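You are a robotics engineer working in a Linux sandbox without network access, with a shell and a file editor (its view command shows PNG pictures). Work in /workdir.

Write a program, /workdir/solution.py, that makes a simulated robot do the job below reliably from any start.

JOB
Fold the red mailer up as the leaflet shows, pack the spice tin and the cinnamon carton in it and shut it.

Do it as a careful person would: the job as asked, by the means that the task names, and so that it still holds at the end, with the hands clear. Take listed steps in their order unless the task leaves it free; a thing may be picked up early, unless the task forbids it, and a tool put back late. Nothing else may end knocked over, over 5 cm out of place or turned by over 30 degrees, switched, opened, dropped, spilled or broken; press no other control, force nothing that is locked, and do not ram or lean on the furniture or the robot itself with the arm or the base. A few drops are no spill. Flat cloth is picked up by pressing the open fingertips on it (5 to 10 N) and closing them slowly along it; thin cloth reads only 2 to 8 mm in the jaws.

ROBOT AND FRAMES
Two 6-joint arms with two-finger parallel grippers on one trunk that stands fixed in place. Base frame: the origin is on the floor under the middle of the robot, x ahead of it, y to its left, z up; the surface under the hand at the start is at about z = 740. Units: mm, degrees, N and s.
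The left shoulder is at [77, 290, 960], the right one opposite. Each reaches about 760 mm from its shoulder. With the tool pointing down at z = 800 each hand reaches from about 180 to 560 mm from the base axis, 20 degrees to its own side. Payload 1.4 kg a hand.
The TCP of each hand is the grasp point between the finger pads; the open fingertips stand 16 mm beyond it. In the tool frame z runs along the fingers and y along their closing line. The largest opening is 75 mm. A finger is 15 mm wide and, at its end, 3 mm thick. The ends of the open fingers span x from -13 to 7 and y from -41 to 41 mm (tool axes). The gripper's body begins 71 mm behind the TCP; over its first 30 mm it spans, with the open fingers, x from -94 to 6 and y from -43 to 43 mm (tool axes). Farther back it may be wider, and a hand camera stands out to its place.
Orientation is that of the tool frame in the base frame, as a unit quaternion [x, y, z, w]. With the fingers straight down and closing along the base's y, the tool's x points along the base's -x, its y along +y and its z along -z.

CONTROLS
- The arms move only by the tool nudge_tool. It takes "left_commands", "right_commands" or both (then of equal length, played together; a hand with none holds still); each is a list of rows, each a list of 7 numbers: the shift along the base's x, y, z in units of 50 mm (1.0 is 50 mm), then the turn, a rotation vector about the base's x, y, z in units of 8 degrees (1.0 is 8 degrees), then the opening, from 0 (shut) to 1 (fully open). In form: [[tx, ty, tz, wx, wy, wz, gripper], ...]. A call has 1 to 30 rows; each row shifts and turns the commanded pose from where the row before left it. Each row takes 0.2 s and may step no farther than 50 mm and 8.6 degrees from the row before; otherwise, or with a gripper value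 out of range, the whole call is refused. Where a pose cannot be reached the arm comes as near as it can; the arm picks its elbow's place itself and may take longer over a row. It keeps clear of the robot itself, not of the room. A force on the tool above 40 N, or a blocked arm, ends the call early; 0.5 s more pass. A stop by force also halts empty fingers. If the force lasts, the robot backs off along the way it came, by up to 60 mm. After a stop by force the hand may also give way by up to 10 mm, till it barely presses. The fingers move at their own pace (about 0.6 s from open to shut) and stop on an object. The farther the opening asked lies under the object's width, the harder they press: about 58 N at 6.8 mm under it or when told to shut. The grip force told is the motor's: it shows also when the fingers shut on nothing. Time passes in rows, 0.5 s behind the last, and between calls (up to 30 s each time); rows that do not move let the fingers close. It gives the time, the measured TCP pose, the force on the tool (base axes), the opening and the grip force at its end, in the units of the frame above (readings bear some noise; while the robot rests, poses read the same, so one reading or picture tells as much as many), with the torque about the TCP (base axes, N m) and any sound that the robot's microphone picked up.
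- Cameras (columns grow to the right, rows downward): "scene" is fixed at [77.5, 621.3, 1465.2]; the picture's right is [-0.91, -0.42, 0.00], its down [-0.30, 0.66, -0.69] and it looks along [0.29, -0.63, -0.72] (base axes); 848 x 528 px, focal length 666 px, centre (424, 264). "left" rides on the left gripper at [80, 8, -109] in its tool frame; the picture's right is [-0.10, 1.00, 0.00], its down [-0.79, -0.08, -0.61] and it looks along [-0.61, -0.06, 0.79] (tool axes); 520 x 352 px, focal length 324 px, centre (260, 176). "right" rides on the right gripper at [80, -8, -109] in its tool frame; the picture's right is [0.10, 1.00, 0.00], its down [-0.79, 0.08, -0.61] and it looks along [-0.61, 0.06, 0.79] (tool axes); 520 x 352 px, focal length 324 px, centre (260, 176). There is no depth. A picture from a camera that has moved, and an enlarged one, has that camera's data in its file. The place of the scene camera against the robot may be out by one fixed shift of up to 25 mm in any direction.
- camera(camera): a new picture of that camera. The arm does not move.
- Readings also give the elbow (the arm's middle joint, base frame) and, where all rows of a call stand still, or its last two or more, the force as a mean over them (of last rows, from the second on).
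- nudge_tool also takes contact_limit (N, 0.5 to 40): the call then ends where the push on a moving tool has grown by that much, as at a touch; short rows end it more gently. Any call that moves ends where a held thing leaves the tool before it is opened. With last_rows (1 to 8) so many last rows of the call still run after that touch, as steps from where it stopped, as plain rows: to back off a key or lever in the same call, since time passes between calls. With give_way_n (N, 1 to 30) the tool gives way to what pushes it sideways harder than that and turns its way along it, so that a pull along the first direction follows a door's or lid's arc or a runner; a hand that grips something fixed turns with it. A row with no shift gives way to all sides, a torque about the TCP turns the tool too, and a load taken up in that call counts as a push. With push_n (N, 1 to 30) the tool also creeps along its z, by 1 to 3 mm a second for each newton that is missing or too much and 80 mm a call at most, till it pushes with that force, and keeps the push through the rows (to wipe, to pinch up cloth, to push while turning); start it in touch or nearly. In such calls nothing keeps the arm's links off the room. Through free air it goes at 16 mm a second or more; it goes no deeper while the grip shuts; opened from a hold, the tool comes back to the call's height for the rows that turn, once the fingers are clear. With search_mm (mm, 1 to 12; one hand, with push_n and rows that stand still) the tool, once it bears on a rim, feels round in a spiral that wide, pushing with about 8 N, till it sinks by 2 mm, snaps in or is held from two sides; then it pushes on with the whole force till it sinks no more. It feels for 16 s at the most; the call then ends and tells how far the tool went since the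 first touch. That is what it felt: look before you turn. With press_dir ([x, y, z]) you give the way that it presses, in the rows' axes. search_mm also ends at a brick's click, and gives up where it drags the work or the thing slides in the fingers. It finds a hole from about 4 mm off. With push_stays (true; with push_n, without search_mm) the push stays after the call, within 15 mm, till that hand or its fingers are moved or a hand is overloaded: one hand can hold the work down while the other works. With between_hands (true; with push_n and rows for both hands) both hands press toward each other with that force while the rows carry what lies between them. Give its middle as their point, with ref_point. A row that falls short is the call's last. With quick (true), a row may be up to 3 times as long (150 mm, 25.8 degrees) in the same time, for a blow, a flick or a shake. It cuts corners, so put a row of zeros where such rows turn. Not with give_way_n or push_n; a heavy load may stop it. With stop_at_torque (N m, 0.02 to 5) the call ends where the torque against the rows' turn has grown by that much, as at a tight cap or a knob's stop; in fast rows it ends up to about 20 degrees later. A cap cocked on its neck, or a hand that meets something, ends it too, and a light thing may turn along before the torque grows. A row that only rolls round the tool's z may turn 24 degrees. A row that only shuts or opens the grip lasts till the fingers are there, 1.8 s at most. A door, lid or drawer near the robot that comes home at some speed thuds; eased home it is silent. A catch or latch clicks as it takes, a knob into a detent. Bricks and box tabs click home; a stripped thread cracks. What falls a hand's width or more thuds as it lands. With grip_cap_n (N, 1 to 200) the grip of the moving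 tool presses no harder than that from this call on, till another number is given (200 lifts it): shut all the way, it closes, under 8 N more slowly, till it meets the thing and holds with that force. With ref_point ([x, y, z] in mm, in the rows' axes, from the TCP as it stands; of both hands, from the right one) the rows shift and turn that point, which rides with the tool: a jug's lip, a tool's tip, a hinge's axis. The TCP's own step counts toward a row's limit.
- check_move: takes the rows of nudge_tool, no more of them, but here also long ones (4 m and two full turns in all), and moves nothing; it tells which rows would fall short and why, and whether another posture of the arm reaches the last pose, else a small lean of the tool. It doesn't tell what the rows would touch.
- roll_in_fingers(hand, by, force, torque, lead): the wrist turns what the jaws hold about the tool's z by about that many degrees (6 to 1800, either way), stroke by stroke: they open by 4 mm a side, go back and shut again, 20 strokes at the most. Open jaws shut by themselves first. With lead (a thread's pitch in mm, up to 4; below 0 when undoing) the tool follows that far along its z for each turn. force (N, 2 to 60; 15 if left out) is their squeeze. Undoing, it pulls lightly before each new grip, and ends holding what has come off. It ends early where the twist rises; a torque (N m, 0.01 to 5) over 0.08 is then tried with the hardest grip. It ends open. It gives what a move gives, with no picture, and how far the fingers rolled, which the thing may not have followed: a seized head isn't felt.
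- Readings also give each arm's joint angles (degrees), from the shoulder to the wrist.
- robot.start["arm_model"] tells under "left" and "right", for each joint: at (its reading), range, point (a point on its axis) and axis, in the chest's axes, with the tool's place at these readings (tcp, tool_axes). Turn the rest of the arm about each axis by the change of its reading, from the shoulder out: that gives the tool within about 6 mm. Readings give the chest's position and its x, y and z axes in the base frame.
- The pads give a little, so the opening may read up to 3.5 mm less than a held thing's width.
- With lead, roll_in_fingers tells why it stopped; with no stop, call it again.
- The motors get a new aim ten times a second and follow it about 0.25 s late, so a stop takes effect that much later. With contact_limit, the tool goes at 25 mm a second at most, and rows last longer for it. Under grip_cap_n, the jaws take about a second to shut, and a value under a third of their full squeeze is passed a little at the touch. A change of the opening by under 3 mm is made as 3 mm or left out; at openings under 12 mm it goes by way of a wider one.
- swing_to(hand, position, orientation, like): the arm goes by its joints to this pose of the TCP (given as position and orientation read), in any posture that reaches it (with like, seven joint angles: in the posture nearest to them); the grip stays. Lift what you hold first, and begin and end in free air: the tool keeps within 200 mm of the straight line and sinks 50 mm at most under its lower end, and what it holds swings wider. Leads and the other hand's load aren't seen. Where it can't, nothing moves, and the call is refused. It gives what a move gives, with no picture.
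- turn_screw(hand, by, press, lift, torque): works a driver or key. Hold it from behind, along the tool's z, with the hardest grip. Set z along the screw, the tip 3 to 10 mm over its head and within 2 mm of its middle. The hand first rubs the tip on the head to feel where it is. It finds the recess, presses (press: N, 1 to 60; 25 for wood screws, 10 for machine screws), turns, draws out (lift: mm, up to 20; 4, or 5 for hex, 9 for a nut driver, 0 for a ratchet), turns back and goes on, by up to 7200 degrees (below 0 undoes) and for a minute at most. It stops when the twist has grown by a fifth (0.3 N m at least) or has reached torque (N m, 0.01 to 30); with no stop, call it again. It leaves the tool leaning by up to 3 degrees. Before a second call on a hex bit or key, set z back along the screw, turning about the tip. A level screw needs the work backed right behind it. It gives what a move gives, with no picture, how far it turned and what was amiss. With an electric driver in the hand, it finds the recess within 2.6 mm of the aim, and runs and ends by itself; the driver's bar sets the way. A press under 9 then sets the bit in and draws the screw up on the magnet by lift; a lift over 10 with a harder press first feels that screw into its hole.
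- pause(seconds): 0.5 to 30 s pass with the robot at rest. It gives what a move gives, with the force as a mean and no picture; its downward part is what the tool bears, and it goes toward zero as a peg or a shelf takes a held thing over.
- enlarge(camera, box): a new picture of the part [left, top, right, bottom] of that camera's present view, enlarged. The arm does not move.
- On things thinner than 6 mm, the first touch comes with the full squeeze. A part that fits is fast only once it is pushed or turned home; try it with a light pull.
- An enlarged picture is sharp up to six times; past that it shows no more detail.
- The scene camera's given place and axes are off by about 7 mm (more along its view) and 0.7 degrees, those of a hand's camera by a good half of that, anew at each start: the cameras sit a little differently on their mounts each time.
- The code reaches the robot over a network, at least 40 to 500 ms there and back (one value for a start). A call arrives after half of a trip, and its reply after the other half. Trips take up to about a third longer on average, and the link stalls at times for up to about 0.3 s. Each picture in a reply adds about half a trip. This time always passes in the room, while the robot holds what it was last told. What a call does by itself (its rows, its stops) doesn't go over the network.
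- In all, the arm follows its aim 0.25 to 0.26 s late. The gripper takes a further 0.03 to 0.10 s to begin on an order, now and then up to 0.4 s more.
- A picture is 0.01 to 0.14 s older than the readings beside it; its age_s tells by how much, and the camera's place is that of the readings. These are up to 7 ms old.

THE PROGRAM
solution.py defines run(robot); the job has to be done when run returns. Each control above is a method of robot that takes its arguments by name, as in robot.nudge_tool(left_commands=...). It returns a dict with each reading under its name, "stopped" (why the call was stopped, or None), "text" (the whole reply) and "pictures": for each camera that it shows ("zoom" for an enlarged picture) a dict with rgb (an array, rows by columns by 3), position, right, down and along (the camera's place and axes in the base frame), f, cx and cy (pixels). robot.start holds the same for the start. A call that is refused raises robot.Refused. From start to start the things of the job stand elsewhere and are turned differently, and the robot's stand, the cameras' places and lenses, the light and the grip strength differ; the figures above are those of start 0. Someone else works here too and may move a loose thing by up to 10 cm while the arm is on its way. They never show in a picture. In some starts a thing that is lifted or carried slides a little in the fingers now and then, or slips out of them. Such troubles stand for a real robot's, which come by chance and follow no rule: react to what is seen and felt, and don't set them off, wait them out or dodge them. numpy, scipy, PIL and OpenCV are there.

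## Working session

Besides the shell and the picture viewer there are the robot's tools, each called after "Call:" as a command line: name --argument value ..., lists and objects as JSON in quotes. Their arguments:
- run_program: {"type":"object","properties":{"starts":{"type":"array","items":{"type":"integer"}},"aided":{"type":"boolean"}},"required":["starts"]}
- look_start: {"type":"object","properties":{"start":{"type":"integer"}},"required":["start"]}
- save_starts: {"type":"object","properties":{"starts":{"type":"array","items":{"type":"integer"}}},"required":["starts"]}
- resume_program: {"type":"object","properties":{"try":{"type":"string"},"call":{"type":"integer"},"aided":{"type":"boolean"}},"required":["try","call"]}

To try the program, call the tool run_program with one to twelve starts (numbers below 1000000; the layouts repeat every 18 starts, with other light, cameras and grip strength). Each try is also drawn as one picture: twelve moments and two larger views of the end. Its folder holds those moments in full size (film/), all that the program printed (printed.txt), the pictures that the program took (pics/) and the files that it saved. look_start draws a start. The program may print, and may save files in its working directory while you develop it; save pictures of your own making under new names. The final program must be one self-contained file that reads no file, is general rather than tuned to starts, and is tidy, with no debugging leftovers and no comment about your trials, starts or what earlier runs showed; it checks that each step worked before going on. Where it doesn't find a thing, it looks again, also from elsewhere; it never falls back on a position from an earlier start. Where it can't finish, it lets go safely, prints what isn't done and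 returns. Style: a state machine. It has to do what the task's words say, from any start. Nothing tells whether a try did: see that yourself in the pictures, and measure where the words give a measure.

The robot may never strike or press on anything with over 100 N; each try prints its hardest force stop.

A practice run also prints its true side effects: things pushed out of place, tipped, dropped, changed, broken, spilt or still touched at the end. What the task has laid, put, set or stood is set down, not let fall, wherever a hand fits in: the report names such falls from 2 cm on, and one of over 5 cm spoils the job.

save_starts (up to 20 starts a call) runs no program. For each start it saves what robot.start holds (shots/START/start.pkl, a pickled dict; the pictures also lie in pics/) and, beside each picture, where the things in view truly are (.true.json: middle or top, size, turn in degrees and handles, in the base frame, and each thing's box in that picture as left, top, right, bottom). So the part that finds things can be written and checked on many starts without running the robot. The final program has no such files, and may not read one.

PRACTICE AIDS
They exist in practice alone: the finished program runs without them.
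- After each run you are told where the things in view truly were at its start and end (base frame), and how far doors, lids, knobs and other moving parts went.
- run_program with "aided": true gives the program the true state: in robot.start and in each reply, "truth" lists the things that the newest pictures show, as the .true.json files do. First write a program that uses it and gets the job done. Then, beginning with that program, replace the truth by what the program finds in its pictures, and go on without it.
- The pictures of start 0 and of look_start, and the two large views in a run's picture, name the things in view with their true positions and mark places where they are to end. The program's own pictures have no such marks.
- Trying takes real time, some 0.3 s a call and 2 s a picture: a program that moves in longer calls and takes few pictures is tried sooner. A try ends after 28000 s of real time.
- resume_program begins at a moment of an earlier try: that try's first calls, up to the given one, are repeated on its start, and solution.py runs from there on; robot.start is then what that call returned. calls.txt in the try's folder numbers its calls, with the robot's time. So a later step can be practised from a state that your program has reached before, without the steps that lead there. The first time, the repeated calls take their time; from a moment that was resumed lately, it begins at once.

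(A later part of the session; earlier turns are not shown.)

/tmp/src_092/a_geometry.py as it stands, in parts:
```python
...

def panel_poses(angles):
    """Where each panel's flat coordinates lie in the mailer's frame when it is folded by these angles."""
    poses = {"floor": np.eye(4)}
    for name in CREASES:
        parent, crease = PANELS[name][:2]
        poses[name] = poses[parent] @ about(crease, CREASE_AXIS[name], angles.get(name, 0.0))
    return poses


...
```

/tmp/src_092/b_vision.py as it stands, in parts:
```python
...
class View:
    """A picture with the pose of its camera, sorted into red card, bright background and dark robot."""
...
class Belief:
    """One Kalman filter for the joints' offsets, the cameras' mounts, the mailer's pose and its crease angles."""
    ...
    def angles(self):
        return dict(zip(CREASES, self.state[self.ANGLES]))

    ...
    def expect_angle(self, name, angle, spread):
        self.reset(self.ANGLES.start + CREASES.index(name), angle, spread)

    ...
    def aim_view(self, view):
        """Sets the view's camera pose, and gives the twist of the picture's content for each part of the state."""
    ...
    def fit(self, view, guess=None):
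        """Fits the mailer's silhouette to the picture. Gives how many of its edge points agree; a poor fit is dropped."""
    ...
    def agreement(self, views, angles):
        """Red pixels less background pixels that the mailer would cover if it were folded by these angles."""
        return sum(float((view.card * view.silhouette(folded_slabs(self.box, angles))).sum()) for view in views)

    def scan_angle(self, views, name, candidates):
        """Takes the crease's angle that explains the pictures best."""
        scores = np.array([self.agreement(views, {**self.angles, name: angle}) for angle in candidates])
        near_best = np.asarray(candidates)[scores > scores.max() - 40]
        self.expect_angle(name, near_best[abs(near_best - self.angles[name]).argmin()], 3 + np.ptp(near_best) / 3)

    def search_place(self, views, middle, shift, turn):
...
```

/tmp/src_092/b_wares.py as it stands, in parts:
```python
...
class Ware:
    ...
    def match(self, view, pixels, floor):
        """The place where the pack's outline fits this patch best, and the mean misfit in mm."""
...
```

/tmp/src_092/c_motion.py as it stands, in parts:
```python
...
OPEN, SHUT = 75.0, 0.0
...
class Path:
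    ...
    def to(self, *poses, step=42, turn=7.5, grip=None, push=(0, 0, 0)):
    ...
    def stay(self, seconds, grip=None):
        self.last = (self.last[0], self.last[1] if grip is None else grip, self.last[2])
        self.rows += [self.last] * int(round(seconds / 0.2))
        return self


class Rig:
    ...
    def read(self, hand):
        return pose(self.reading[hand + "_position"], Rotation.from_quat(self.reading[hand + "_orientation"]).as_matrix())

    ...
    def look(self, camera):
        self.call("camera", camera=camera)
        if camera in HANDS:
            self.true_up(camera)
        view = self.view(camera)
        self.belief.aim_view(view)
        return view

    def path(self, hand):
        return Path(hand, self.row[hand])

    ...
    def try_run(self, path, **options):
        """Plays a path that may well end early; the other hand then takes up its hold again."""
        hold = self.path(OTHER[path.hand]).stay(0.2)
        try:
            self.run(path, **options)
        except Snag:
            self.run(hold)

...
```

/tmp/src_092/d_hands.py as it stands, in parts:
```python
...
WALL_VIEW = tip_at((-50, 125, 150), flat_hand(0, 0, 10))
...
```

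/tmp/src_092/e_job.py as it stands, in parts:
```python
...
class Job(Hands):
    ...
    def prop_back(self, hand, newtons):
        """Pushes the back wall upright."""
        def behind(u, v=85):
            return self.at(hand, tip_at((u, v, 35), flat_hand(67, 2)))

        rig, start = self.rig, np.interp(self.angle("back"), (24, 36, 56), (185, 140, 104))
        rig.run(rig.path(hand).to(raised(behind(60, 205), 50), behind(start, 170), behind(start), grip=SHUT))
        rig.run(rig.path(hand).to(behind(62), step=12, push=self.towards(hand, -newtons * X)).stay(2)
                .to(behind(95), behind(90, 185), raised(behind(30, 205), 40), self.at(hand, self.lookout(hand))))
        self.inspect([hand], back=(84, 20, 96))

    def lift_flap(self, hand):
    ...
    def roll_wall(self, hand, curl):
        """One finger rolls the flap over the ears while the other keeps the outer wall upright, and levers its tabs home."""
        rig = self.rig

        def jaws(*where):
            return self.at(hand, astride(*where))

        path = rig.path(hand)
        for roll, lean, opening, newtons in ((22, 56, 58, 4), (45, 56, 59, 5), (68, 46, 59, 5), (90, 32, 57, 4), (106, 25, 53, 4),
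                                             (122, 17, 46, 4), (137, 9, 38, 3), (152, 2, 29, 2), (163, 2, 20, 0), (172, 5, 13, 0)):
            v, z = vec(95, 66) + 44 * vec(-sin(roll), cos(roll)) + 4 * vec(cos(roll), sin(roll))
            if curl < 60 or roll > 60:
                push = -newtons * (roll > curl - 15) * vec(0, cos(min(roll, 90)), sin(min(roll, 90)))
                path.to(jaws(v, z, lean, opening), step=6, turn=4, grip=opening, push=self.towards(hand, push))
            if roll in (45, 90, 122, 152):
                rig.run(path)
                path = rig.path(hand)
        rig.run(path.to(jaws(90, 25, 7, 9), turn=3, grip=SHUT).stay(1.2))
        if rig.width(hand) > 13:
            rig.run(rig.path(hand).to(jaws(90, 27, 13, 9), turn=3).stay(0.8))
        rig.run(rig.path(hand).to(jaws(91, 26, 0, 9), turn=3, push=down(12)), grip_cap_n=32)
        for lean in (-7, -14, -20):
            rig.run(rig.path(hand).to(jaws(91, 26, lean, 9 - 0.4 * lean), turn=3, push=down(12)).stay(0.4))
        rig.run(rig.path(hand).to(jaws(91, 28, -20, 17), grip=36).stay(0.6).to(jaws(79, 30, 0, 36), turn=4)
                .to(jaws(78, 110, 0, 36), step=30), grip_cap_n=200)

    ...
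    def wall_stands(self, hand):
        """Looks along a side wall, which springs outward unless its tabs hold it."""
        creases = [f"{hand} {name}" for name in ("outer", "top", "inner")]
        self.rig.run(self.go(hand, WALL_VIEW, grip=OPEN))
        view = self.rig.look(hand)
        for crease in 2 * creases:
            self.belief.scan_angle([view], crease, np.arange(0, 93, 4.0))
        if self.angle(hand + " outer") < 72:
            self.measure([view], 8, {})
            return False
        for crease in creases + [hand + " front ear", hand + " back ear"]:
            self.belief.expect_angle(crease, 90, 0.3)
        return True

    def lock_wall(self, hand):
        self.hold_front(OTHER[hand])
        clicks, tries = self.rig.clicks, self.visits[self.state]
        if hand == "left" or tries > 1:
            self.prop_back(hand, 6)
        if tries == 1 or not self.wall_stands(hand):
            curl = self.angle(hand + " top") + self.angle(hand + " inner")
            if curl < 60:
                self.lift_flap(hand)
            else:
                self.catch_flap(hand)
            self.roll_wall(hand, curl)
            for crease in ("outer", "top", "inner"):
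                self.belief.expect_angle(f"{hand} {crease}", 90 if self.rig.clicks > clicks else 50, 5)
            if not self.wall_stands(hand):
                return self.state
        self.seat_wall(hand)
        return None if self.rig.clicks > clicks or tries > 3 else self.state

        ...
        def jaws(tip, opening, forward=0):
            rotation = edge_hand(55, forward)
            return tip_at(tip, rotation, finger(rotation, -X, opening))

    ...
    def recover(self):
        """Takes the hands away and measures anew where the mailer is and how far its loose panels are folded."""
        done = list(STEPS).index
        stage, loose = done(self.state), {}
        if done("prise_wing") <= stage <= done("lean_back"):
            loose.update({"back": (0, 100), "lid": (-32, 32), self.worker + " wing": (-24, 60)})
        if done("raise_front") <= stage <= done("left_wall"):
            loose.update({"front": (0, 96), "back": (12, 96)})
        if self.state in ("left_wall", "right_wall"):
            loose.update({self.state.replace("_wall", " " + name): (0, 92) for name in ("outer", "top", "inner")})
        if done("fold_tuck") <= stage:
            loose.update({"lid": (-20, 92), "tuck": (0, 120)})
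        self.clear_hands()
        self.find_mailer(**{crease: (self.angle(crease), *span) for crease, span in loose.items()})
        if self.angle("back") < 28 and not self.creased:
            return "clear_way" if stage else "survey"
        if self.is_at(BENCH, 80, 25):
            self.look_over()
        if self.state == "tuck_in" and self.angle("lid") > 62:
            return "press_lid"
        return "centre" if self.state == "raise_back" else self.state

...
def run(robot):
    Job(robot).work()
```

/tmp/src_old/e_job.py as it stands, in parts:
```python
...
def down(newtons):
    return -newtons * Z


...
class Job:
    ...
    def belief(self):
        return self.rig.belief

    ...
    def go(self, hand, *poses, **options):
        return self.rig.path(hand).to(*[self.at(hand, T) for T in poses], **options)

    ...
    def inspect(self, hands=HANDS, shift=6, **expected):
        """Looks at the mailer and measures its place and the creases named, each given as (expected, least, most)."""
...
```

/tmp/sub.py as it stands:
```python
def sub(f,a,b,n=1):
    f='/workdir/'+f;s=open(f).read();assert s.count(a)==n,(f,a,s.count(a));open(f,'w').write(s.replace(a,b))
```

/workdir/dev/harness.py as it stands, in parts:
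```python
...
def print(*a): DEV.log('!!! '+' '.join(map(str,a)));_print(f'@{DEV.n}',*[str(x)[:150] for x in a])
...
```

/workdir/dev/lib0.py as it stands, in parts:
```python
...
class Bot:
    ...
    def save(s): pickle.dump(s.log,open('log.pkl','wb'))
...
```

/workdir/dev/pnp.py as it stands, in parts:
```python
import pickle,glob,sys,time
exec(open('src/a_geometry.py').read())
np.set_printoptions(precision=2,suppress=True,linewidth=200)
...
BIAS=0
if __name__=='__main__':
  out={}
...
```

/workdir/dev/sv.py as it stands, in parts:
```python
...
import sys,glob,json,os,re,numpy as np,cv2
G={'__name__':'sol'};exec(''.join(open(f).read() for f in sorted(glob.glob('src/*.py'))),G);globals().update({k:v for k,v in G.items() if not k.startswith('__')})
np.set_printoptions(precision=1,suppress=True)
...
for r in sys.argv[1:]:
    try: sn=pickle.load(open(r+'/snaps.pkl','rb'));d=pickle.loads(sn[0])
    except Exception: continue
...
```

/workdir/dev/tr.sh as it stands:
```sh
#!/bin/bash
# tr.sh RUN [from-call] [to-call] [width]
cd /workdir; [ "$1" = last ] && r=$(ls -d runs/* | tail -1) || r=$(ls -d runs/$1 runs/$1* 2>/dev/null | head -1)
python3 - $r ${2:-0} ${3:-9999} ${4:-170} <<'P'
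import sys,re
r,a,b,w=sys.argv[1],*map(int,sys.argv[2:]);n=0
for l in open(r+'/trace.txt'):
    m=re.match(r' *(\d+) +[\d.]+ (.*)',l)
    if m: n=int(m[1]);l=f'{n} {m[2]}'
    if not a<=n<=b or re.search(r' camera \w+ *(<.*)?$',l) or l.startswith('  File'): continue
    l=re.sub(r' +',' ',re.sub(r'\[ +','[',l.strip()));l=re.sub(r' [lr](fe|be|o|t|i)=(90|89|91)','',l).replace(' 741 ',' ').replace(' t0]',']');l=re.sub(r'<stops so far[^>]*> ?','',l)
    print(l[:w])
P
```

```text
truly, at the start (base frame, mm): red mailer middle [380.0, -160.0, 741.0], turned -94.0 degrees; spice tin middle [325.0, 228.0, 750.0], turned -57.0 degrees; red mailer inside top [384.0, -161.0, 743.0], turned -94.0 degrees; cinnamon carton middle [441.0, -566.0, 750.0], turned -82.0 degrees; red mailer right inner wall middle [368.0, -362.0, 741.0], turned to 0.0 degrees (shut 90.0, open 0.0); red mailer left front ear middle [298.0, -34.0, 741.0], turned to -0.0 degrees (shut 90.0, open 0.0); red mailer right wall top middle [370.0, -327.0, 741.0], turned to 0.0 degrees (shut 90.0, open 0.0); red mailer right outer wall middle [372.0, -291.0, 741.0], turned to -0.0 degrees (shut 90.0, open 0.0); red mailer right front ear middle [283.0, -276.0, 741.0], turned to -0.0 degrees (shut 90.0, open 0.0); red mailer left outer wall middle [389.0, -30.0, 741.0], turned to -0.0 degrees (shut 90.0, open 0.0); red mailer left wall top middle [391.0, 6.0, 741.0], turned to 0.0 degrees (shut 90.0, open 0.0); red mailer front wall middle [289.0, -155.0, 741.0], turned to 0.0 degrees (shut 90.0, open 0.0); red mailer right back ear middle [463.0, -287.0, 741.0], turned to 0.0 degrees (shut 90.0, open 0.0); red mailer left inner wall middle [393.0, 41.0, 741.0], turned to 0.0 degrees (shut 90.0, open 0.0);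 red mailer left back ear middle [478.0, -45.0, 741.0], turned to 0.0 degrees (shut 90.0, open 0.0); red mailer right lid wing middle [555.0, -282.0, 741.0], turned to 0.0 degrees (shut 90.0, open 0.0)
truly, at the end (base frame, mm): red mailer left wall top middle [366.0, 99.0, 807.0], turned to 89.1 degrees (shut 90.0, open 0.0); red mailer right wall top middle [365.0, -92.0, 807.0], turned to 88.8 degrees (shut 90.0, open 0.0); red mailer left lid wing middle [366.0, 88.0, 780.0], turned to 95.2 degrees (shut 90.0, open 0.0); red mailer left outer wall middle [366.0, 102.0, 774.0], turned to 89.6 degrees (shut 90.0, open 0.0); red mailer left inner wall middle [366.0, 95.0, 775.0], turned to 90.3 degrees (shut 90.0, open 0.0); red mailer right lid wing middle [366.0, -81.0, 780.0], turned to 95.4 degrees (shut 90.0, open 0.0); red mailer right outer wall middle [365.0, -95.0, 774.0], turned to 89.6 degrees (shut 90.0, open 0.0); red mailer right inner wall middle [365.0, -88.0, 775.0], turned to 90.5 degrees (shut 90.0, open 0.0); red mailer lid middle [366.0, 4.0, 804.0], turned to 91.2 degrees (shut 90.0, open 0.0); red mailer back wall middle [424.0, 3.0, 774.0], turned to 91.1 degrees (shut 90.0, open 0.0); red mailer tuck flap middle [309.0, 4.0, 773.0], turned to 88.4 degrees (shut 90.0, open 0.0); red mailer front wall middle [306.0, 4.0, 774.0], turned to 89.3 degrees (shut 90.0, open 0.0); leaflet middle [780.0, -81.0, 873.0], turned -92.0 degrees
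truly, parts that move: red mailer right inner wall turns from 90 (shut) to 0 (open) degrees: 0 at the start, 0 to 106.9 on the way, 90.5 at the end; red mailer left front ear turns from 90 (shut) to 0 (open) degrees: -0 at the start, -0 to 159 on the way, 89.5 at the end; red mailer right wall top turns from 90 (shut) to 0 (open) degrees: 0 at the start, 0 to 99.5 on the way, 88.8 at the end; red mailer right outer wall turns from 90 (shut) to 0 (open) degrees: -0 at the start, -0 to 90.4 on the way, 89.6 at the end; red mailer right front ear turns from 90 (shut) to 0 (open) degrees: -0 at the start, -0 to 157.1 on the way, 89.5 at the end; red mailer left outer wall turns from 90 (shut) to 0 (open) degrees: -0 at the start, -0.2 to 90.6 on the way, 89.6 at the end; red mailer left wall top turns from 90 (shut) to 0 (open) degrees: 0 at the start, -0.7 to 95.2 on the way, 89.1 at the end; red mailer front wall turns from 90 (shut) to 0 (open) degrees: 0 at the start, 0 to 103 on the way, 89.3 at the end
@355 The mailer is folded, packed and shut.
again {'centre': 3, 'pack_tight': 3}
```

```bash
cd /workdir && grep -- '---' runs/092_start110/trace.txt | tr '\n' ' '; dev/tr.sh 092_start110 160 230 200
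```

```text
--- survey @0 --- clear_way @10 --- lay_blank @36 --- lay_blank @44 --- prise_wing @44 --- raise_back @62 --- centre @71 --- centre @78 --- bend_back @78 --- crease_back @86 --- lean_back @96 --- raise_front @104 --- right_ears @132 --- left_ears @143 --- left_wall @157 --- right_wall @179 --- right_wall @192 --- right_wall @203 --- right_wall @211 --- right_wall @222 --- right_wall @228 --- right_wall @239 --- right_wall @245 --- right_wall @256 --- right_wall @262 --- right_wall @273 --- right_wall @281 --- end 160 prop_back l:[-1 216 159] lag[1 -1 1] F[4 -1 1] w0 [399 7 1]
fit l124 [395.3 6.2 0.9] f=86 b=87 lfe=88 lbe=85 lw=3 rfe=88 rbe=87
162 lift_flap l:[-26 244 11] lag[4 0 1] F[-2 0 3] w0 r:[-63 -64 32] lag[2 0 1] F[2 3 2] w2 [399 6 757 1 t9] ROW=9
163 lift_flap l:[-24 205 10] lag[2 -2 2] F[-1 2 2] w0 [399 5 757 0 t9] LOW=3 LWT=2
164 lift_flap r:[-62 -62 23] lag[1 4 3] F[0 -3 19] w2 [402 3 0] LIW=8 LOW=13 LWT=9 ROW=1
165 lift_flap l:[-23 112 83] lag[1 2 0] F[2 1 -2] w58 [402 3 0] LOW=90
166 roll_wall l:[-23 86 72] lag[1 -3 3] F[-1 4 2] w58 [402 3 0] LBE=92 LIW=13 LWT=38
167 roll_wall l:[-24 80 48] lag[2 -5 7] F[1 1 -1] w58 [402 3 0] LFE=92 LIW=11 LWT=88
168 roll_wall l:[-24 80 37] lag[2 -2 2] F[-3 4 3] w46 [402 3 742 0] LBE=90 LFE=90 LIW=26 LWT=98
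169 roll_wall l:[-24 86 29] lag[2 -1 -1] F[-2 2 3] w29 [402 3 742 0] LIW=55
170 roll_wall l:[-23 96 30] lag[1 -2 -6] F[1 -3 4] w11 [402 3 742 0] LIW=106 LWT=70
171 roll_wall l:[-25 96 27] lag[3 0 -1] F[-2 2 15] w9 [403 3 0] LIW=110
172 roll_wall l:[-25 96 27] lag[3 1 0] F[-5 7 14] w11 [403 3 0] LIW=102 LWT=78
173 roll_wall l:[-25 97 27] lag[3 1 1] F[-4 8 13] w15 <heard:click, click> [403 3 0] LIW=94 LWT=87
174 roll_wall l:[-25 98 26] lag[3 1 3] F[-1 9 13] w20 [403 3 0]
175 roll_wall l:[-22 97 109] lag[0 -1 1] F[0 0 -2] w36 [403 3 742 0]
176 wall_stands l:[-52 125 149] lag[2 0 1] F[0 0 -3] w75 [403 3 742 0]
178 seat_wall l:[6 95 64] lag[2 -1 4] F[0 0 19] w0 [403 3 0] LIW=89 LWT=92
179 seat_wall l:[9 95 126] lag[-1 -1 1] F[-3 1 -2] w0 [403 3 742 0]
--- right_wall @179
180 hold_front l:[-59 59 25] lag[-2 -1 1] F[-1 1 2] w2 [402 4 742 0]
181 hold_front l:[-62 60 23] lag[1 -2 3] F[0 -1 20] w2 [402 4 742 0 t1]
182 release_front r:[-60 -56 107] lag[-1 0 -1] F[0 1 -2] w40 [402 4 742 0 t1]
183 lift_flap l:[-59 64 32] lag[-1 -1 0] F[2 -1 2] w2 r:[-25 -243 13] lag[3 -1 -1] F[-1 -1 2] w0 [403 6 759 0 t10]
184 lift_flap r:[-24 -204 13] lag[2 1 -1] F[0 -1 2] w0 [403 6 759 0 t10]
185 lift_flap l:[-63 61 22] lag[3 -3 4] F[-2 3 19] w2 [403 7 742 1] RIW=7 ROW=13 RWT=8
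186 lift_flap r:[-25 -110 85] lag[3 -3 -3] F[1 -2 0] w58 [403 7 742 1 t1] FW=87 RBE=90 ROW=90
187 roll_wall r:[-25 -84 73] lag[3 0 2] F[1 -4 4] w58 [403 7 742 1 t1] RIW=13 RWT=37
188 roll_wall r:[-24 -81 49] lag[2 6 6] F[-2 -1 0] w58 [403 7 742 1] RIW=11 RWT=88
189 roll_wall r:[-23 -79 39] lag[1 1 0] F[-3 -3 4] w46 [403 7 742 1] RIW=22 RWT=99
190 roll_wall r:[-22 -86 31] lag[0 1 -2] F[-1 0 2] w27 [403 7 742 1] RIW=55
191 roll_wall r:[-21 -95 31] lag[-1 1 -7] F[2 4 4] w10 [403 7 742 1 t1] RFE=90 RIW=108 RWT=70
192 roll_wall r:[-21 -95 31] lag[0 0 0] F[1 0 1] w9 <stopped:stopped in row 3 (left hand): the force on the tool passed its limit at 40 > <stopped in row 3 (left:the force on the tool passed its limit
!!! Could not lock the right wall: a move ended early: stopped in row 3 (left hand): the force on the tool passed its limit at 40 N (the readings are from after the stop); the commanded pose is now th
--- right_wall @192
193 let_go r:[-21 -95 31] lag[0 0 0] F[-1 -1 1] w23 [404 6 742 1] RWT=70
194 let_go r:[-49 -97 183] lag[2 1 3] F[-4 -3 -3] w23 [404 6 742 1]
195 let_go l:[-59 59 26] lag[0 0 0] F[1 0 2] w16 [404 6 1]
196 let_go l:[-67 95 172] lag[3 -2 4] F[0 0 -3] w16 [403 7 1]
197 overview l:[-60 138 215] lag[5 -1 4] F[-3 1 -2] w75 r:[-62 -144 215] lag[2 0 4] F[-3 -1 -1] w75 [403 7 1]
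trued left [-3.6 1. -3.6] [-0.2 0.5 0.1]
fit r149 [401.9 4.6 1.4] f=86 b=87 lw=3 rfe=88 rbe=87 rt=52
fit l196 [401.6 7.5 1.6] f=86 b=87 lw=3 rfe=88 rbe=87 rt=53
fit s320 [401.2 6.7 1.6] f=86 b=87 lw=3 rfe=88 rbe=87 rt=58 ri=-4
201 take_lookouts l:[0 215 160] lag[0 0 0] F[3 -1 0] w0 r:[-2 -216 155] lag[2 1 5] F[-1 0 0] w0 [403 7 1]
trued right [-1.7 -0.5 -4.1] [-0.4 0.3 -0.1]
fit r104 [399.2 7.6 1.4] f=86 b=87 lw=3 rfe=88 rbe=87 rt=58 ri=-4
fit l97 [399.1 6.5 1.5] f=86 b=88 lw=3 rfe=88 rbe=87 rt=58 ri=-4
--- right_wall @203
204 hold_front l:[-62 58 25] lag[2 0 1] F[-1 0 1] w2 [404 7 742 1]
205 hold_front l:[-63 58 24] lag[2 0 1] F[0 -1 5] w2 [403 7 742 1]
206 hold_front l:[-56 59 25] lag[-5 -1 1] F[3 0 2] w2 [399 4 742 0 t1]
207 hold_front l:[-59 60 23] lag[-2 -2 3] F[2 0 18] w2 [398 4 743 0 t1]
208 prop_back r:[102 -84 34] lag[2 -1 1] F[5 -1 -2] w0 [398 3 743 0 t1]
209 prop_back r:[8 -211 124] lag[0 1 0] F[7 0 1] w0 [394 2 746 -2 t4] BW=90 FW=90 RBE=87 RIW=64 ROW=51 RWT=52
210 prop_back r:[0 -216 161] lag[0 1 -1] F[3 2 0] w0 [394 2 746 -2 t4]
fit r0 [385. 0. 0.] f=86 b=96 lw=3 rfe=88 rbe=87 rt=58 ri=-4
fit r0 [385. 0. 2.] f=86 b=96 lw=3 rfe=88 rbe=87 rt=58 ri=-4
!!! Could not lock the right wall: the mailer is not where it should be
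--- right_wall @211
212 let_go r:[-1 -215 161] lag[0 0 -1] F[3 -1 0] w14 [394 2 746 -2 t4]
213 let_go r:[-1 -221 254] lag[1 1 -3] F[-5 0 -2] w14 [394 2 746 -2 t4]
214 let_go l:[-59 60 25] lag[-2 1 -2] F[1 0 -1] w16 [391 2 -2]
215 let_go l:[-66 97 173] lag[1 -2 0] F[-1 0 -3] w16 [390 2 -2]
216 overview l:[-47 140 219] lag[0 0 0] F[-3 2 -2] w75 r:[-47 -141 218] lag[0 1 1] F[4 1 0] w75 [390 2 -2]
fit r149 [387.6 2.2 -0.8] f=86 b=88 lw=3 rfe=88 rbe=87 ro=51 ri=18
fit l101 [387.8 3.4 -0.7] f=86 b=88 lw=3 rfe=88 rbe=87 ro=50 ri=20
fit s204 [387.9 2.5 -0.9] f=86 b=88 lw=3 rfe=88 rbe=87 ro=51 rt=86 ri=26
220 take_lookouts l:[-1 215 159] lag[1 0 1] F[1 -1 0] w0 r:[-1 -214 161] lag[1 -1 -1] F[2 1 0] w0 [390 2 -2]
fit r0 [387.9 2.5 -0.9] f=86 b=88 lw=3 rfe=88 rbe=87 ro=51 rt=86 ri=26
fit l77 [387. 1.9 -0.9] f=86 b=88 lw=3 rfe=88 rbe=87 ro=51 rt=86 ri=26
--- right_wall @222
223 hold_front l:[-63 59 25] lag[2 -1 1] F[0 0 2] w2 [391 2 744 -2 t2]
224 hold_front l:[-65 60 22] lag[4 -2 4] F[-1 -1 20] w2 [391 2 744 -2 t2]
225 prop_back r:[103 -84 34] lag[1 -1 1] F[6 -2 -3] w0 [391 2 744 -2 t2]
226 prop_back r:[7 -211 124] lag[1 0 0] F[-2 -1 -1] w0 [389 1 744 -3 t3]
227 prop_back r:[0 -216 162] lag[0 1 -2] F[3 1 0] w0 [389 1 744 -3 t3]
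fit r0 [387. 1.9 -0.9] f=86 b=96 lw=3 rfe=88 rbe=87 ro=51 rt=86 ri=26
fit r0 [385. 5.9 -0.9] f=86 b=96 lw=3 rfe=88 rbe=87 ro=51 rt=86 ri=26
!!! Could not lock the right wall: the mailer is not where it should be
--- right_wall @228
229 let_go r:[0 -216 162] lag[0 0 0] F[3 1 0] w14 [389 1 744 -2 t3]
230 let_go r:[1 -220 253] lag[-1 0 -1] F[0 0 -1] w14 [389 1 744 -2 t3]
```

```bash
cd /workdir && grep -H "stopped:stopped" runs/0[789]*/trace.txt | grep -v "held thing" | sed -E 's#runs/##; s#/trace.txt: *# #; s/<stopped in.*//' | cut -c1-230 | tail -30; cat dev/ws.py; grep -h "roll_wall" runs/092_start1{08,10,12,15}/trace.txt | head -0; sed -n 190,194p runs/092_start110/calls.txt | cut -c1-600
```

```text
074_start10 86 180.4 bend_back l:[ -9 182   8] lag[0 0 0] F[0 1 0] w75 r:[  42 -193  141] lag[0 0 0] F[0 1 0] w0 <stopped:stopped in row 15 (left hand): the arm was blocked (hand on something outsi> <stops so far:1> 
076_start36 32  38.2 prise l:[193 111   4] lag[0 0 0] F[-4  3  2] w67 <stopped:stopped in row 7 (left hand): the force on the tool passed its limit at 40 > <stops so far:1, the hardest at 40 N> 
076_start36 42  61.9 raise_back l:[189 112  32] lag[0 0 0] F[-2  0 -1] w75 <stopped:stopped in row 9 (left hand): the force on the tool passed its limit at 40 > <stops so far:2, the hardest at 40 N> 
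076_start48 362 783.8 bear_on_lid l:[-41 -14  74] lag[0 0 0] F[ 2 -2  0] w50 <stopped:stopped in row 5 (left hand): the force on the tool passed its limit at 40 > <stops so far:1, the hardest at 40 N> 
076_start48 378 814.5 tuck_in l:[-27 -29  86] lag[0 0 0] F[-1  1  2] w51 r:[ 84 -18  39] lag[0 0 0] F[0 2 0] w0 <stopped:stopped in row 1 (left hand): the force on the tool passed its limit at 40 > <stops so far:2, the hardest at 
076_start48 394 846.5 tuck_in l:[-31 -22  74] lag[0 0 0] F[-1  1  3] w51 r:[ 88 -22  38] lag[0 0 0] F[1 0 0] w0 <stopped:stopped in row 2 (left hand): the force on the tool passed its limit at 40 > <stops so far:3, the hardest at 
076_start51 342 788.2 bear_on_lid l:[-34 -11  72] lag[0 0 0] F[0 0 0] w50 <stopped:stopped in row 5 (left hand): the force on the tool passed its limit at 40 > <stops so far:1, the hardest at 40 N> 
076_start51 357 820.8 tuck_in l:[ -4 -27  80] lag[0 0 0] F[-3  3  2] w37 r:[ 91 -26  36] lag[0 0 0] F[0 0 1] w0 <stopped:stopped in row 2 (left hand): the arm was blocked (hand on something outsid> <stops so far:2, the hardest at 
083_start55 224 506.0 roll_wall l:[-13  92  30] lag[0 0 0] F[ 3 -2 -4] w36 <stopped:stopped in row 2 (right hand): the force on the tool passed its limit at 40> <the left forearm leant on something, up to 19 N:> <stops so far:1, t
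083_start55 226 508.5 let_go l:[-12  91  36] lag[0 0 0] F[1 1 1] w50 <stopped:stopped in row 1 (left hand): the arm was blocked (forearm on the other arm> <stops so far:2, the hardest at 40 N> 
083_start56 120 248.5 prise l:[-97  59   5] lag[0 0 0] F[-1  2  3] w71 <stopped:stopped in row 5 (left hand): the force on the tool passed its limit at 40 > <stops so far:1, the hardest at 40 N> 
083_start56 137 281.2 prise l:[-96  60   5] lag[0 0 0] F[0 1 1] w69 <stopped:stopped in row 8 (left hand): the force on the tool passed its limit at 40 > <stops so far:2, the hardest at 40 N> 
084_start55 284 627.1 roll_wall l:[-37 103   7] lag[0 0 0] F[-1  0  1] w36 <stopped:stopped in row 2 (left hand): the force on the tool passed its limit at 40 > <stops so far:3, the hardest at 40 N> 
087_start75 282 668.6 roll_wall r:[-22 -95  32] lag[0 0 0] F[1 1 0] w9 <stopped:stopped in row 3 (left hand): the force on the tool passed its limit at 40 > <stops so far:1, the hardest at 40 N> 
088_start72 60 107.2 swing_lid l:[167 175  30] lag[0 0 0] F[ 1  0 -1] w0 r:[ -3 -63  12] lag[0 0 0] F[0 0 0] w0 <stopped:stopped in row 19 (right hand): the arm was blocked (hand on something outs> <stops so far:1> 
088_start77 79 148.3 leave_lid l:[ 1 67 10] lag[0 0 0] F[1 0 0] w0 r:[ 140 -186   84] lag[0 0 0] F[0 0 0] w0 <stopped:stopped in row 16 (left hand): the arm was blocked (hand on something outsi> <stops so far:1> 
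088_start79 86 141.6 swing_lid l:[-1 66 10] lag[0 0 0] F[1 0 1] w0 r:[ 163 -177   28] lag[0 0 0] F[0 0 0] w0 <stopped:stopped in row 19 (left hand): the arm was blocked (hand on something outsi> <stops so far:1> 
088_start80 87 169.5 leave_lid l:[142 185  84] lag[0 0 0] F[1 0 0] w0 r:[  1 -69  11] lag[0 0 0] F[0 0 2] w0 <stopped:stopped in row 16 (right hand): the arm was blocked (hand on something outs> <stops so far:1> 
088_start82 102 230.2 swing_lid l:[-4 62 10] lag[0 0 0] F[ 1 -1  1] w0 r:[ 167 -173   33] lag[0 0 0] F[1 0 0] w0 <stopped:stopped in row 19 (left hand): the arm was blocked (hand on something outsi> <stops so far:1> 
088_start85 76 168.4 swing_lid l:[167 174  22] lag[0 0 0] F[1 0 0] w0 r:[ -4 -65   8] lag[0 0 0] F[0 0 1] w0 <stopped:stopped in row 19 (right hand): the arm was blocked (hand on something outs> <stops so far:1> 
088_start85 88 206.0 leave_lid l:[140 186  84] lag[0 0 0] F[0 0 0] w0 r:[ -2 -66   9] lag[0 0 0] F[0 0 2] w0 <stopped:stopped in row 16 (right hand): the arm was blocked (hand on something outs> <the right forearm lean:> <stops so
088_start88 88 202.7 leave_lid l:[140 184  85] lag[0 0 0] F[2 0 1] w0 r:[ -2 -66  11] lag[0 0 0] F[ 1 -1  1] w0 <stopped:stopped in row 16 (right hand): the arm was blocked (hand on something outs> <stops so far:1> 
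088_start89 77 133.6 swing_lid l:[-5 68  3] lag[0 0 0] F[ 1 -1 -1] w0 r:[ 170 -174   27] lag[0 0 0] F[0 0 0] w0 <stopped:stopped in row 19 (left hand): the arm was blocked (hand on something outsi> <stops so far:1> 
088_start89 89 166.3 leave_lid l:[-3 71  4] lag[0 0 0] F[ 1 -1 -2] w0 r:[ 141 -186   83] lag[0 0 0] F[0 0 0] w0 <stopped:stopped in row 16 (left hand): the arm was blocked (hand on something outsi> <stops so far:2> 
088_start89 145 307.1 scoop_front l:[-21  63  74] lag[0 0 0] F[-1  0  0] w66 r:[-17 -49   7] lag[0 0 0] F[0 0 2] w0 <stopped:stopped in row 2 (right hand): the force on the tool passed its limit at 40> <stops so far:3, the hardest
088_start89 166 337.9 raise_front l:[-98  64  15] lag[0 0 0] F[ 0 -1  0] w66 <stopped:stopped in row 3 (left hand): the force on the tool passed its limit at 40 > <stops so far:4, the hardest at 40 N> 
089_start107 81 163.0 leave_lid l:[-1 69  3] lag[0 0 0] F[ 0  0 -2] w0 r:[ 140 -184   86] lag[0 0 0] F[1 0 1] w0 <stopped:stopped in row 16 (left hand): the arm was blocked (hand on something outsi> <stops so far:1> 
089_start107 196 481.5 roll_wall l:[ 0 85 79] lag[0 0 0] F[1 0 4] w0 <stopped:stopped in row 3 (left hand): the force on the tool passed its limit at 43 > <stops so far:2, the hardest at 43 N> 
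089_start93 199 440.1 roll_wall r:[-20 -95  31] lag[0 0 0] F[3 2 1] w9 <stopped:stopped in row 3 (left hand): the force on the tool passed its limit at 40 > <stops so far:1, the hardest at 40 N> 
092_start110 192 425.4 roll_wall r:[-21 -95  31] lag[0 0 0] F[1 0 1] w9 <stopped:stopped in row 3 (left hand): the force on the tool passed its limit at 40 > <stops so far:1, the hardest at 40 N> 
import sys,re
for r in sys.argv[1:]:
    st={};k=0;row=None;out=[];state=''
    for l in open(r+'/trace.txt'):
        if l.startswith('---'):
            if row: out.append(row)
            row=None;k=0;state=l.split()[1];continue
        if not re.match(r' *\d+ ',l): continue
        for n,v in re.findall(r' (\w+)=(-?\d+)',l): st[n]=int(v)
        S=state[0].upper()
        if 'roll_wall' in l:
            k+=1
            if k==1: row=f"{S} FW{st['FW']} BW{st['BW']} ears {st[S+'FE']}/{st[S+'BE']} "
            if k in(2,3,5): row+=f"{st[S+'WT']}/{st[S+'IW']} "
            if k==6: row+='v'+re.search(r'[lr]:\[ *\S+ +(\S+)',l)[1]+' '
            if 'click' in l: row+=f'click{k} '
    if out: print(r[5:],' | '.join(out[:3]))
190 421.4 s nudge_tool
191 423.8 s nudge_tool
192 425.4 s nudge_tool
193 427.2 s nudge_tool
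194 429.6 s nudge_tool
```

```bash
cd /workdir && python3 - <<'P'
import sys; sys.path.insert(0,'/tmp')
from sub import sub
sub('src/b_vision.py','''        """Takes the crease's angle that explains the pictures best."""
        scores = np.array([self.agreement(views, {**self.angles, name: angle}) for angle in candidates])
        near_best = np.asarray(candidates)[scores > scores.max() - 40]
        self.expect_angle(name, near_best[abs(near_best - self.angles[name]).argmin()], 3 + np.ptp(near_best) / 3)
''','''        """Takes the crease's angle that explains the pictures best. With an outer wall goes the curl of the flap beyond it."""
        names, shapes = [name], candidates[:, None]
        if name.endswith("outer"):
            names = side_flap(name.split()[0])
            shapes = np.array([(angle, curl, curl) for angle in candidates for curl in range(0, 91, 6)])
        scores = np.array([self.agreement(views, {**self.angles, **dict(zip(names, shape))}) for shape in shapes])
        near_best = shapes[scores > scores.max() - 40]
        best = near_best[abs(near_best - [*map(self.angles.get, names)]).sum(1).argmin()]
        for crease, angle, span in zip(names, best, np.ptp(near_best, axis=0)):
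            self.expect_angle(crease, angle, 3 + span / 3)
''')
sub('src/a_geometry.py','''def panel_poses(angles):''','''def side_flap(side):
    """The three creases over which a side flap rolls up into a double wall."""
    return [f"{side} {name}" for name in ("outer", "top", "inner")]


def panel_poses(angles):''')
sub('src/e_job.py','''        creases = [f"{hand} {name}" for name in ("outer", "top", "inner")]
        self.rig.run(self.go(hand, WALL_VIEW, grip=OPEN))
        view = self.rig.look(hand)
        for crease in 2 * creases:
            self.belief.scan_angle([view], crease, np.arange(0, 93, 4.0))
''','''        self.rig.run(self.go(hand, WALL_VIEW, grip=OPEN))
        view = self.rig.look(hand)
        self.belief.scan_angle([view], hand + " outer", np.arange(0, 93, 4.0))
''')
sub('src/e_job.py','''for crease in creases + [hand''','''for crease in side_flap(hand) + [hand''')
sub('src/e_job.py','''            for crease in ("outer", "top", "inner"):
                self.belief.expect_angle(f"{hand} {crease}", 90 if''','''            for crease in side_flap(hand):
                self.belief.expect_angle(crease, 90 if''')
sub('src/e_job.py','''            loose.update({self.state.replace("_wall", " " + name): (0, 92) for name in ("outer", "top", "inner")})
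''','''            loose.update({self.state.replace("wall", "outer"): (0, 92)})
''')
sub('src/e_job.py','''        rig.run(rig.path(hand).to(jaws(91, 26, 0, 9), turn=3, push=down(12)), grip_cap_n=32)
        for lean in (-7, -14, -20):
            rig.run(rig.path(hand).to(jaws(91, 26, lean, 9 - 0.4 * lean), turn=3, push=down(12)).stay(0.4))
''','''        rig.try_run(rig.path(hand).to(jaws(91, 26, 0, 9), turn=3, push=down(12)), grip_cap_n=32)
        for lean in (-7, -14, -20):
            rig.try_run(rig.path(hand).to(jaws(91, 26, lean, 9 - 0.4 * lean), turn=3, push=down(12)).stay(0.4))
''')
sub('src/e_job.py','''        self.inspect([hand], back=(84, 20, 96))
''','''        flap = {hand + " outer": (self.angle(hand + " outer"), 0, 92)} if self.visits[hand + "_wall"] > 1 else {}
        self.inspect([hand], back=(84, 20, 96), **flap)
''')
P
grep -n 'loose' src/e_job.py; ls runs/092_start110/pics | sed -n '60,130p' | grep png | tr '\n' ' '; cat runs/092_start110/pics/000_left.json
```

```text
682:        """Takes the hands away and measures anew where the mailer is and how far its loose panels are folded."""
684:        stage, loose = done(self.state), {}
686:            loose.update({"back": (0, 100), "lid": (-32, 32), self.worker + " wing": (-24, 60)})
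688:            loose.update({"front": (0, 96), "back": (12, 96)})
690:            loose.update({self.state.replace("wall", "outer"): (0, 92)})
692:            loose.update({"lid": (-20, 92), "tuck": (0, 120)})
694:        self.find_mailer(**{crease: (self.angle(crease), *span) for crease, span in loose.items()})
096_right.png 106_left.png 107_right.png 119_left.png 120_right.png 128_left.png 129_right.png 133_left.png 151_left.png 162_right.png 172_right.png 175_right.png 189_left.png 191_left.png 196_left.png 213_left.png 237_left.png 238_right.png 239_scene.png 241_left.png 242_right.png 251_right.png 257_left.png 258_right.png 259_scene.png 261_left.png 262_right.png 268_right.png 275_left.png 276_right.png 277_scene.png 279_left.png 280_right.png 286_right.png 293_left.png 294_right.png {"position": [203.1, 184.6, 1110.9], "right": [0.1006, 0.9949, 0.0008], "down": [0.7826, -0.0796, 0.6173], "along": [0.6142, -0.0615, -0.7867], "f": 324.1, "cx": 260.0, "cy": 176.0, "age_s": 0.103}
```

```bash
cd /workdir && cat > dev/fs.py <<'P'
import sys,glob,pickle,json,re,time
exec(''.join(open(f).read() for f in sorted(glob.glob('src/*.py'))))
from PIL import Image
np.set_printoptions(precision=0,suppress=True,linewidth=200)
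def load(r):
    pics=[p for p in sorted(glob.glob(r+'/pics/*.png')) if '/000_' not in p]
    out=[];prev='';st={};state=''
    for l in open(r+'/trace.txt'):
        if l.startswith('---'): state=l.split()[1]
        m=re.match(r' *(\d+) +[\d.]+ (\w+) (\w*)',l)
        if not m: continue
        if m[2]=='camera': out.append((int(m[1]),m[3],prev,state,dict(st)))
        else:
            prev=m[2]
            for n,v in re.findall(r' (\w+)=(-?\d+)',l): st[n]=int(v)
    assert len(out)==len(pics),(r,len(out),len(pics))
    return [(*o,p) for o,p in zip(out,pics)]
def view(p,cam):
    d=json.load(open(p[:-4]+'.json'));d['rgb']=np.array(Image.open(p).convert('RGB'));return View(cam,d)
if __name__=='__main__':
  for r in sys.argv[1:]:
    snaps=pickle.load(open(r+'/snaps.pkl','rb'));o=[]
    try: L=load(r)
    except AssertionError as e: print('skip',e);continue
    for n,cam,prev,state,st,p in L:
        if not state.endswith('_wall') or prev not in('wall_stands','prop_back'): continue
        k=min(k for k in snaps if k>=n) if prev=='wall_stands' else max(k for k in snaps if k<n)
        b=Belief.__new__(Belief);b.__dict__.update(pickle.loads(snaps[k])['belief'])
        v=view(p,cam);b.aim_view(v);S=cam[0].upper()
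        if prev=='wall_stands':
            for c in side_flap(cam): b.expect_angle(c,50,5)
        else: b.scan_angle([v],'back',np.arange(20,97,4.))
        t=time.time();b.scan_angle([v],cam+' outer',np.arange(0,93,4.));t=time.time()-t
        o.append(f"{n}{cam[0]}{prev[0]} {[round(b.angles[c]) for c in side_flap(cam)]} true {[st.get(S+x,0) for x in('OW','WT','IW')]}"+(f" fit{b.fit(v)}" if prev[0]=='p' else ''))
    print(r[5:],' | '.join(o).replace(', ',','),f'{t:.1f}s')
P
python3 dev/fs.py runs/092_* runs/089_start{107,93} runs/087_start75 runs/083_start55
```

```text
092_start108 141lp [0,0,0] true [0,0,0] fit118 | 157lw [88,48,48] true [90,94,86] | 178rw [88,48,48] true [90,94,86] 0.5s
092_start110 161lp [0,0,0] true [0,0,0] fit122 | 177lw [88,48,48] true [90,87,94] | 211rp [52,84,84] true [51,52,64] fit0 | 228rp [52,42,42] true [51,52,64] fit0 | 245rp [52,42,42] true [51,52,64] fit0 | 262rp [52,42,42] true [51,52,64] fit0 | 281rp [88,48,48] true [51,52,64] fit0 0.4s
092_start112 149lp [0,0,0] true [0,0,0] fit109 | 165lw [88,48,48] true [90,86,95] | 186rw [88,48,48] true [90,90,91] 0.4s
092_start115 167lp [0,0,0] true [0,0,0] fit126 | 183lw [80,48,48] true [90,92,88] | 204rw [88,48,48] true [90,92,88] 0.4s
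092_start116 190lp [0,0,0] true [0,0,0] fit104 | 206lw [88,48,48] true [90,85,95] | 227rw [88,48,48] true [90,86,94] 0.3s
092_start117 181lp [4,0,0] true [0,0,0] fit128 | 197lw [88,48,48] true [90,81,97] | 218rw [80,48,48] true [90,83,98] 0.3s
092_start118 176lp [4,0,0] true [0,0,0] fit105 | 192lw [88,48,48] true [90,92,88] | 213rw [88,48,48] true [90,92,87] 0.3s
092_start120 141lp [4,0,0] true [0,0,0] fit122 | 157lw [92,48,48] true [90,83,95] | 178rw [88,48,48] true [90,90,90] 0.3s
092_start121 173lp [0,0,0] true [0,0,0] fit98 | 189lw [92,48,48] true [90,81,98] | 210rw [88,48,48] true [90,82,98] 0.3s
092_start123 175lp [4,0,0] true [0,0,0] fit114 | 191lw [88,48,48] true [90,85,94] | 213rw [88,48,48] true [89,86,94] 0.6s
092_start124 172lp [0,0,0] true [0,0,0] fit110 | 188lw [88,48,48] true [90,86,94] | 209rw [88,48,48] true [90,86,93] 0.6s
092_start125 157lp [0,0,0] true [0,0,0] fit116 | 173lw [88,48,48] true [90,81,98] | 194rw [92,48,48] true [90,83,96] 0.6s
089_start107 186lp [0,0,0] true [0,0,0] fit108 | 215lp [16,18,18] true [13,10,48] fit61 | 234lp [0,36,36] true [12,10,48] fit66 | 236lw [0,30,30] true [12,10,48] | 252lw [52,36,36] true [53,26,48] | 256lp [40,30,30] true [45,26,48] fit87 | 258lw [44,42,42] true [45,26,48] | 270lw [52,54,54] true [53,34,70] | 274lp [48,30,30] true [51,34,70] fit68 | 276lw [52,54,54] true [51,34,70] | 288lw [52,54,54] true [53,34,72] | 292lp [48,30,30] true [51,34,72] fit66 | 294lw [56,60,60] true [51,34,72] | 306lw [52,54,54] true [53,35,72] 0.5s
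089_start93 168lp [0,0,0] true [0,0,0] fit120 | 184lw [92,48,48] true [90,91,89] | 218rp [52,84,84] true [90,78,102] fit0 | 220rw [92,48,48] true [90,78,102] 0.4s
087_start75 251lp [0,0,0] true [0,0,0] fit118 | 267lw [92,48,48] true [90,91,90] | 298rp [92,0,0] true [90,78,102] fit0 | 300rw [92,48,48] true [90,78,102] 0.5s
083_start55 209lw [60,42,42] true [51,35,69] | 213lw [56,54,54] true [51,35,69] | 240lw [48,48,48] true [52,26,77] | 252lw [48,48,48] true [52,30,77] | 256lw [48,54,54] true [52,30,77] | 268lw [52,48,48] true [52,30,77] | 272lw [52,54,54] true [52,30,77] | 284lw [52,48,48] true [52,31,77] 0.5s
```

```bash
cd /workdir && python3 -c "
from PIL import Image
fs=['092_start110/fit_211_right','092_start110/fit_228_right','089_start93/fit_218_right','087_start75/fit_298_right']
im=Image.new('RGB',(1040,704))
for i,f in enumerate(fs): im.paste(Image.open('runs/'+f+'.jpg'),((i%2)*520,(i//2)*352))
im.save('/tmp/v.png')"; dev/tr.sh 089_start93 199 224 150
```

```text
199 roll_wall r:[-20 -95 31] lag[0 0 0] F[3 2 1] w9 <stopped:stopped in row 3 (left hand): the force on the tool passed its limit at 40 > <stopped in 
!!! Could not lock the right wall: a move ended early: stopped in row 3 (left hand): the force on the tool passed its limit at 40 N (the readings are 
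--- right_wall @199
200 let_go r:[-21 -95 30] lag[1 0 1] F[1 0 0] w23 [398 13 742 3] RIW=102 RWT=77
201 let_go r:[-47 -94 182] lag[1 -2 3] F[0 0 -2] w23 [398 13 742 3]
202 let_go l:[-58 57 27] lag[0 0 0] F[0 1 0] w16 [398 13 3]
203 let_go l:[-63 94 175] lag[0 -2 3] F[-2 -1 -2] w16 [398 13 3]
204 overview l:[-52 136 217] lag[2 -1 2] F[-1 1 -1] w75 r:[-62 -144 217] lag[3 -1 2] F[-3 -1 -2] w75 [398 13 3]
fit l236 [399.8 11.3 2.4] f=86 b=89 lw=3 rfe=88 rbe=80 ro=92 rt=41
fit r161 [399. 8.9 2.4] f=86 b=88 lw=3 rfe=88 rbe=82 ro=92 rt=42 ri=-2
fit s169 [398.6 8.3 2.4] f=86 b=88 lw=3 rfe=88 rbe=82 ro=92 rt=42 ri=-2
208 take_lookouts l:[-3 216 158] lag[3 -1 2] F[-1 0 -1] w0 r:[-3 -215 154] lag[3 0 6] F[4 2 1] w0 [398 13 3]
trued right [-2.4 -0.3 -4.7] [-0.3 0.5 0.2]
fit l97 [398.5 8.9 2.4] f=87 b=88 lw=3 rfe=88 rbe=82 ro=92 rt=42 ri=-2
fit r104 [397.6 8.6 2.3] f=87 b=88 lw=3 rfe=88 rbe=82 ro=92 rt=42 ri=-2
--- right_wall @210
211 hold_front l:[-63 60 24] lag[2 -2 2] F[-1 0 2] w2 [397 13 742 3]
212 hold_front l:[-63 60 23] lag[3 -2 3] F[1 -1 8] w2 [397 13 742 3]
213 hold_front l:[-58 61 24] lag[-2 -3 2] F[4 -1 2] w2 [391 7 742 1 t1]
214 hold_front l:[-60 62 22] lag[0 -4 4] F[-1 2 18] w2 [391 7 743 1 t2] RWT=78
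215 prop_back r:[102 -85 36] lag[2 0 -1] F[7 -2 -4] w0 [391 7 743 1 t2]
216 prop_back r:[7 -211 125] lag[1 1 -1] F[5 0 -1] w0 [389 6 746 0 t5] BW=90 FW=89
217 prop_back r:[0 -216 162] lag[0 1 -2] F[4 1 1] w0 [389 6 746 0 t5]
fit r68 [380.6 4.6 2.9] f=86 b=94 lw=3 rfe=88 rbe=82 ro=92 rt=42 ri=-2
219 wall_stands r:[-50 -125 152] lag[0 0 -2] F[4 2 1] w75 [389 6 746 0 t5]
221 seat_wall r:[9 -95 63] lag[-1 1 5] F[0 -1 16] w0 <heard:click, click> [389 6 0] FW=85 lid=-1 RIW=91 RWT=88
222 seat_wall r:[10 -95 132] lag[-2 1 -4] F[1 2 -2] w0 [389 6 745 0 t4] FW=89
223 release_front l:[-55 59 105] lag[1 -2 1] F[0 0 -3] w40 [387 6 0]
224 take_lookouts l:[-2 216 157] lag[2 -1 3] F[-5 1 0] w0 r:[0 -215 161] lag[0 0 -1] F[-1 1 -2] w0 [387 6 0]
```

View /tmp/v.png

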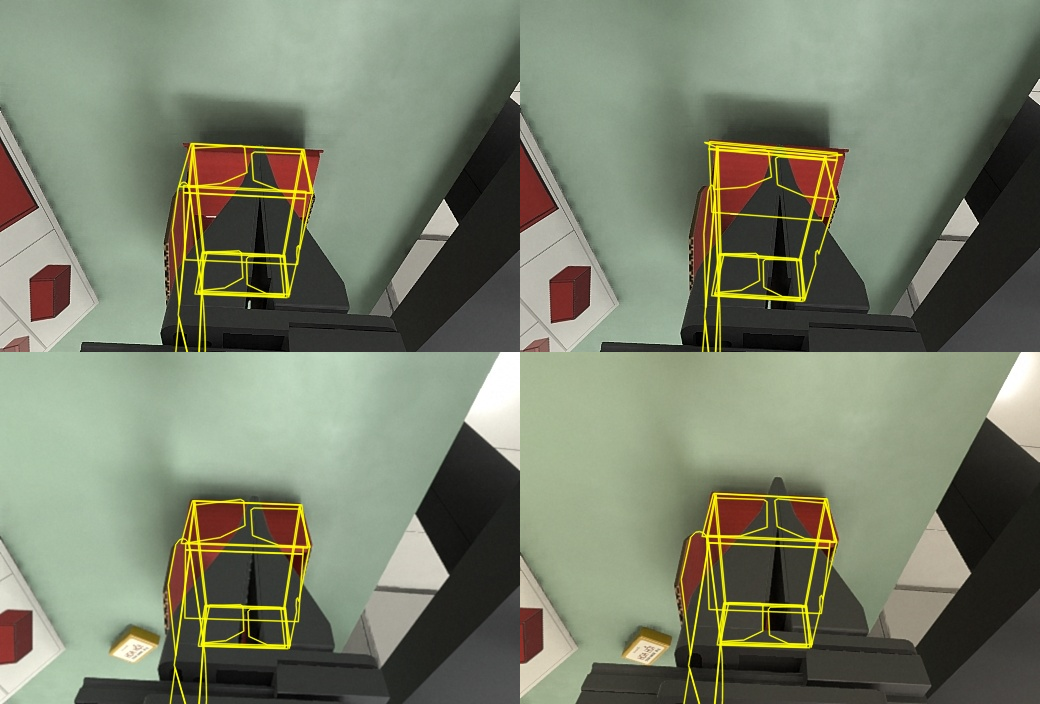

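```bash
cd /workdir && python3 - <<'P'
import glob,re
for r in sorted(glob.glob('runs/092_*')+glob.glob('runs/089_*')):
    state='';o={};fw=0;seen=set()
    for l in open(r+'/trace.txt'):
        if l.startswith('---'):
            state=l.split()[1]
            if state in seen: state='x'
            seen.add(state)
        m=re.search(r'FW=(\d+)',l)
        if m: fw=int(m[1])
        if state.endswith('_wall') and 'roll_wall' in l:
            m=re.search(r' t(\d+)\]',l);o.setdefault(state,[]).append(m[1]+('c' if 'click' in l else ''));o[state+'f']=fw
    print(r[5:],*[f"{k[0]} {''.join(v) if isinstance(v,list) else v}" for k,v in o.items()])
P
```

```text
089_start101 l 00001000c00 l 86 r 0000100c002 r 89
089_start103 l 00000000c00 l 86 r 1111000c003 r 89
089_start104 l 00000000c00 l 85 r 1111100c003 r 89
089_start107 l 000000 l 86
089_start90 l 00001000c01 l 86 r 1111100c003 r 89
089_start91 l 00000100c000 l 86 r 1000000c002 r 89
089_start92 l 0000000c000 l 85 r 0000100c001 r 89
089_start93 l 00001000c00 l 86 r 100000 r 86
089_start94 l 00000000c00 l 85 r 1000100c002 r 89
089_start95 l 00000000c00 l 86 r 0000100c002 r 89
089_start96 l 00000000c00 l 85 r 1000000c002 r 89
089_start99 l 00000000c00 l 86 r 0000100c001 r 88
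092_start108 l 0000000c000 l 86 r 1000100c003 r 89
092_start110 l 00000000c00 l 85 r 100010 r 87
092_start112 l 00001000c00 l 85 r 1000100c003 r 89
092_start115 l 0000000c000 l 86 r 10000000c02 r 89
092_start116 l 00001000c00 l 86 r 1000100c003 r 89
092_start117 l 00000000c00 l 86 r 0000100c002 r 89
092_start118 l 00000000c00 l 86 r 1000100c002 r 89
092_start120 l 00000000c00 l 86 r 10000000c03 r 89
092_start121 l 00000000c00 l 85 r 1111100c003 r 89
092_start123 l 00000000c00 l 85 r 111102000c04 r 89
092_start124 l 00001000c00 l 86 r 1000000c003 r 89
092_start125 l 00001000c00 l 85 r 10001000c02 r 89
```

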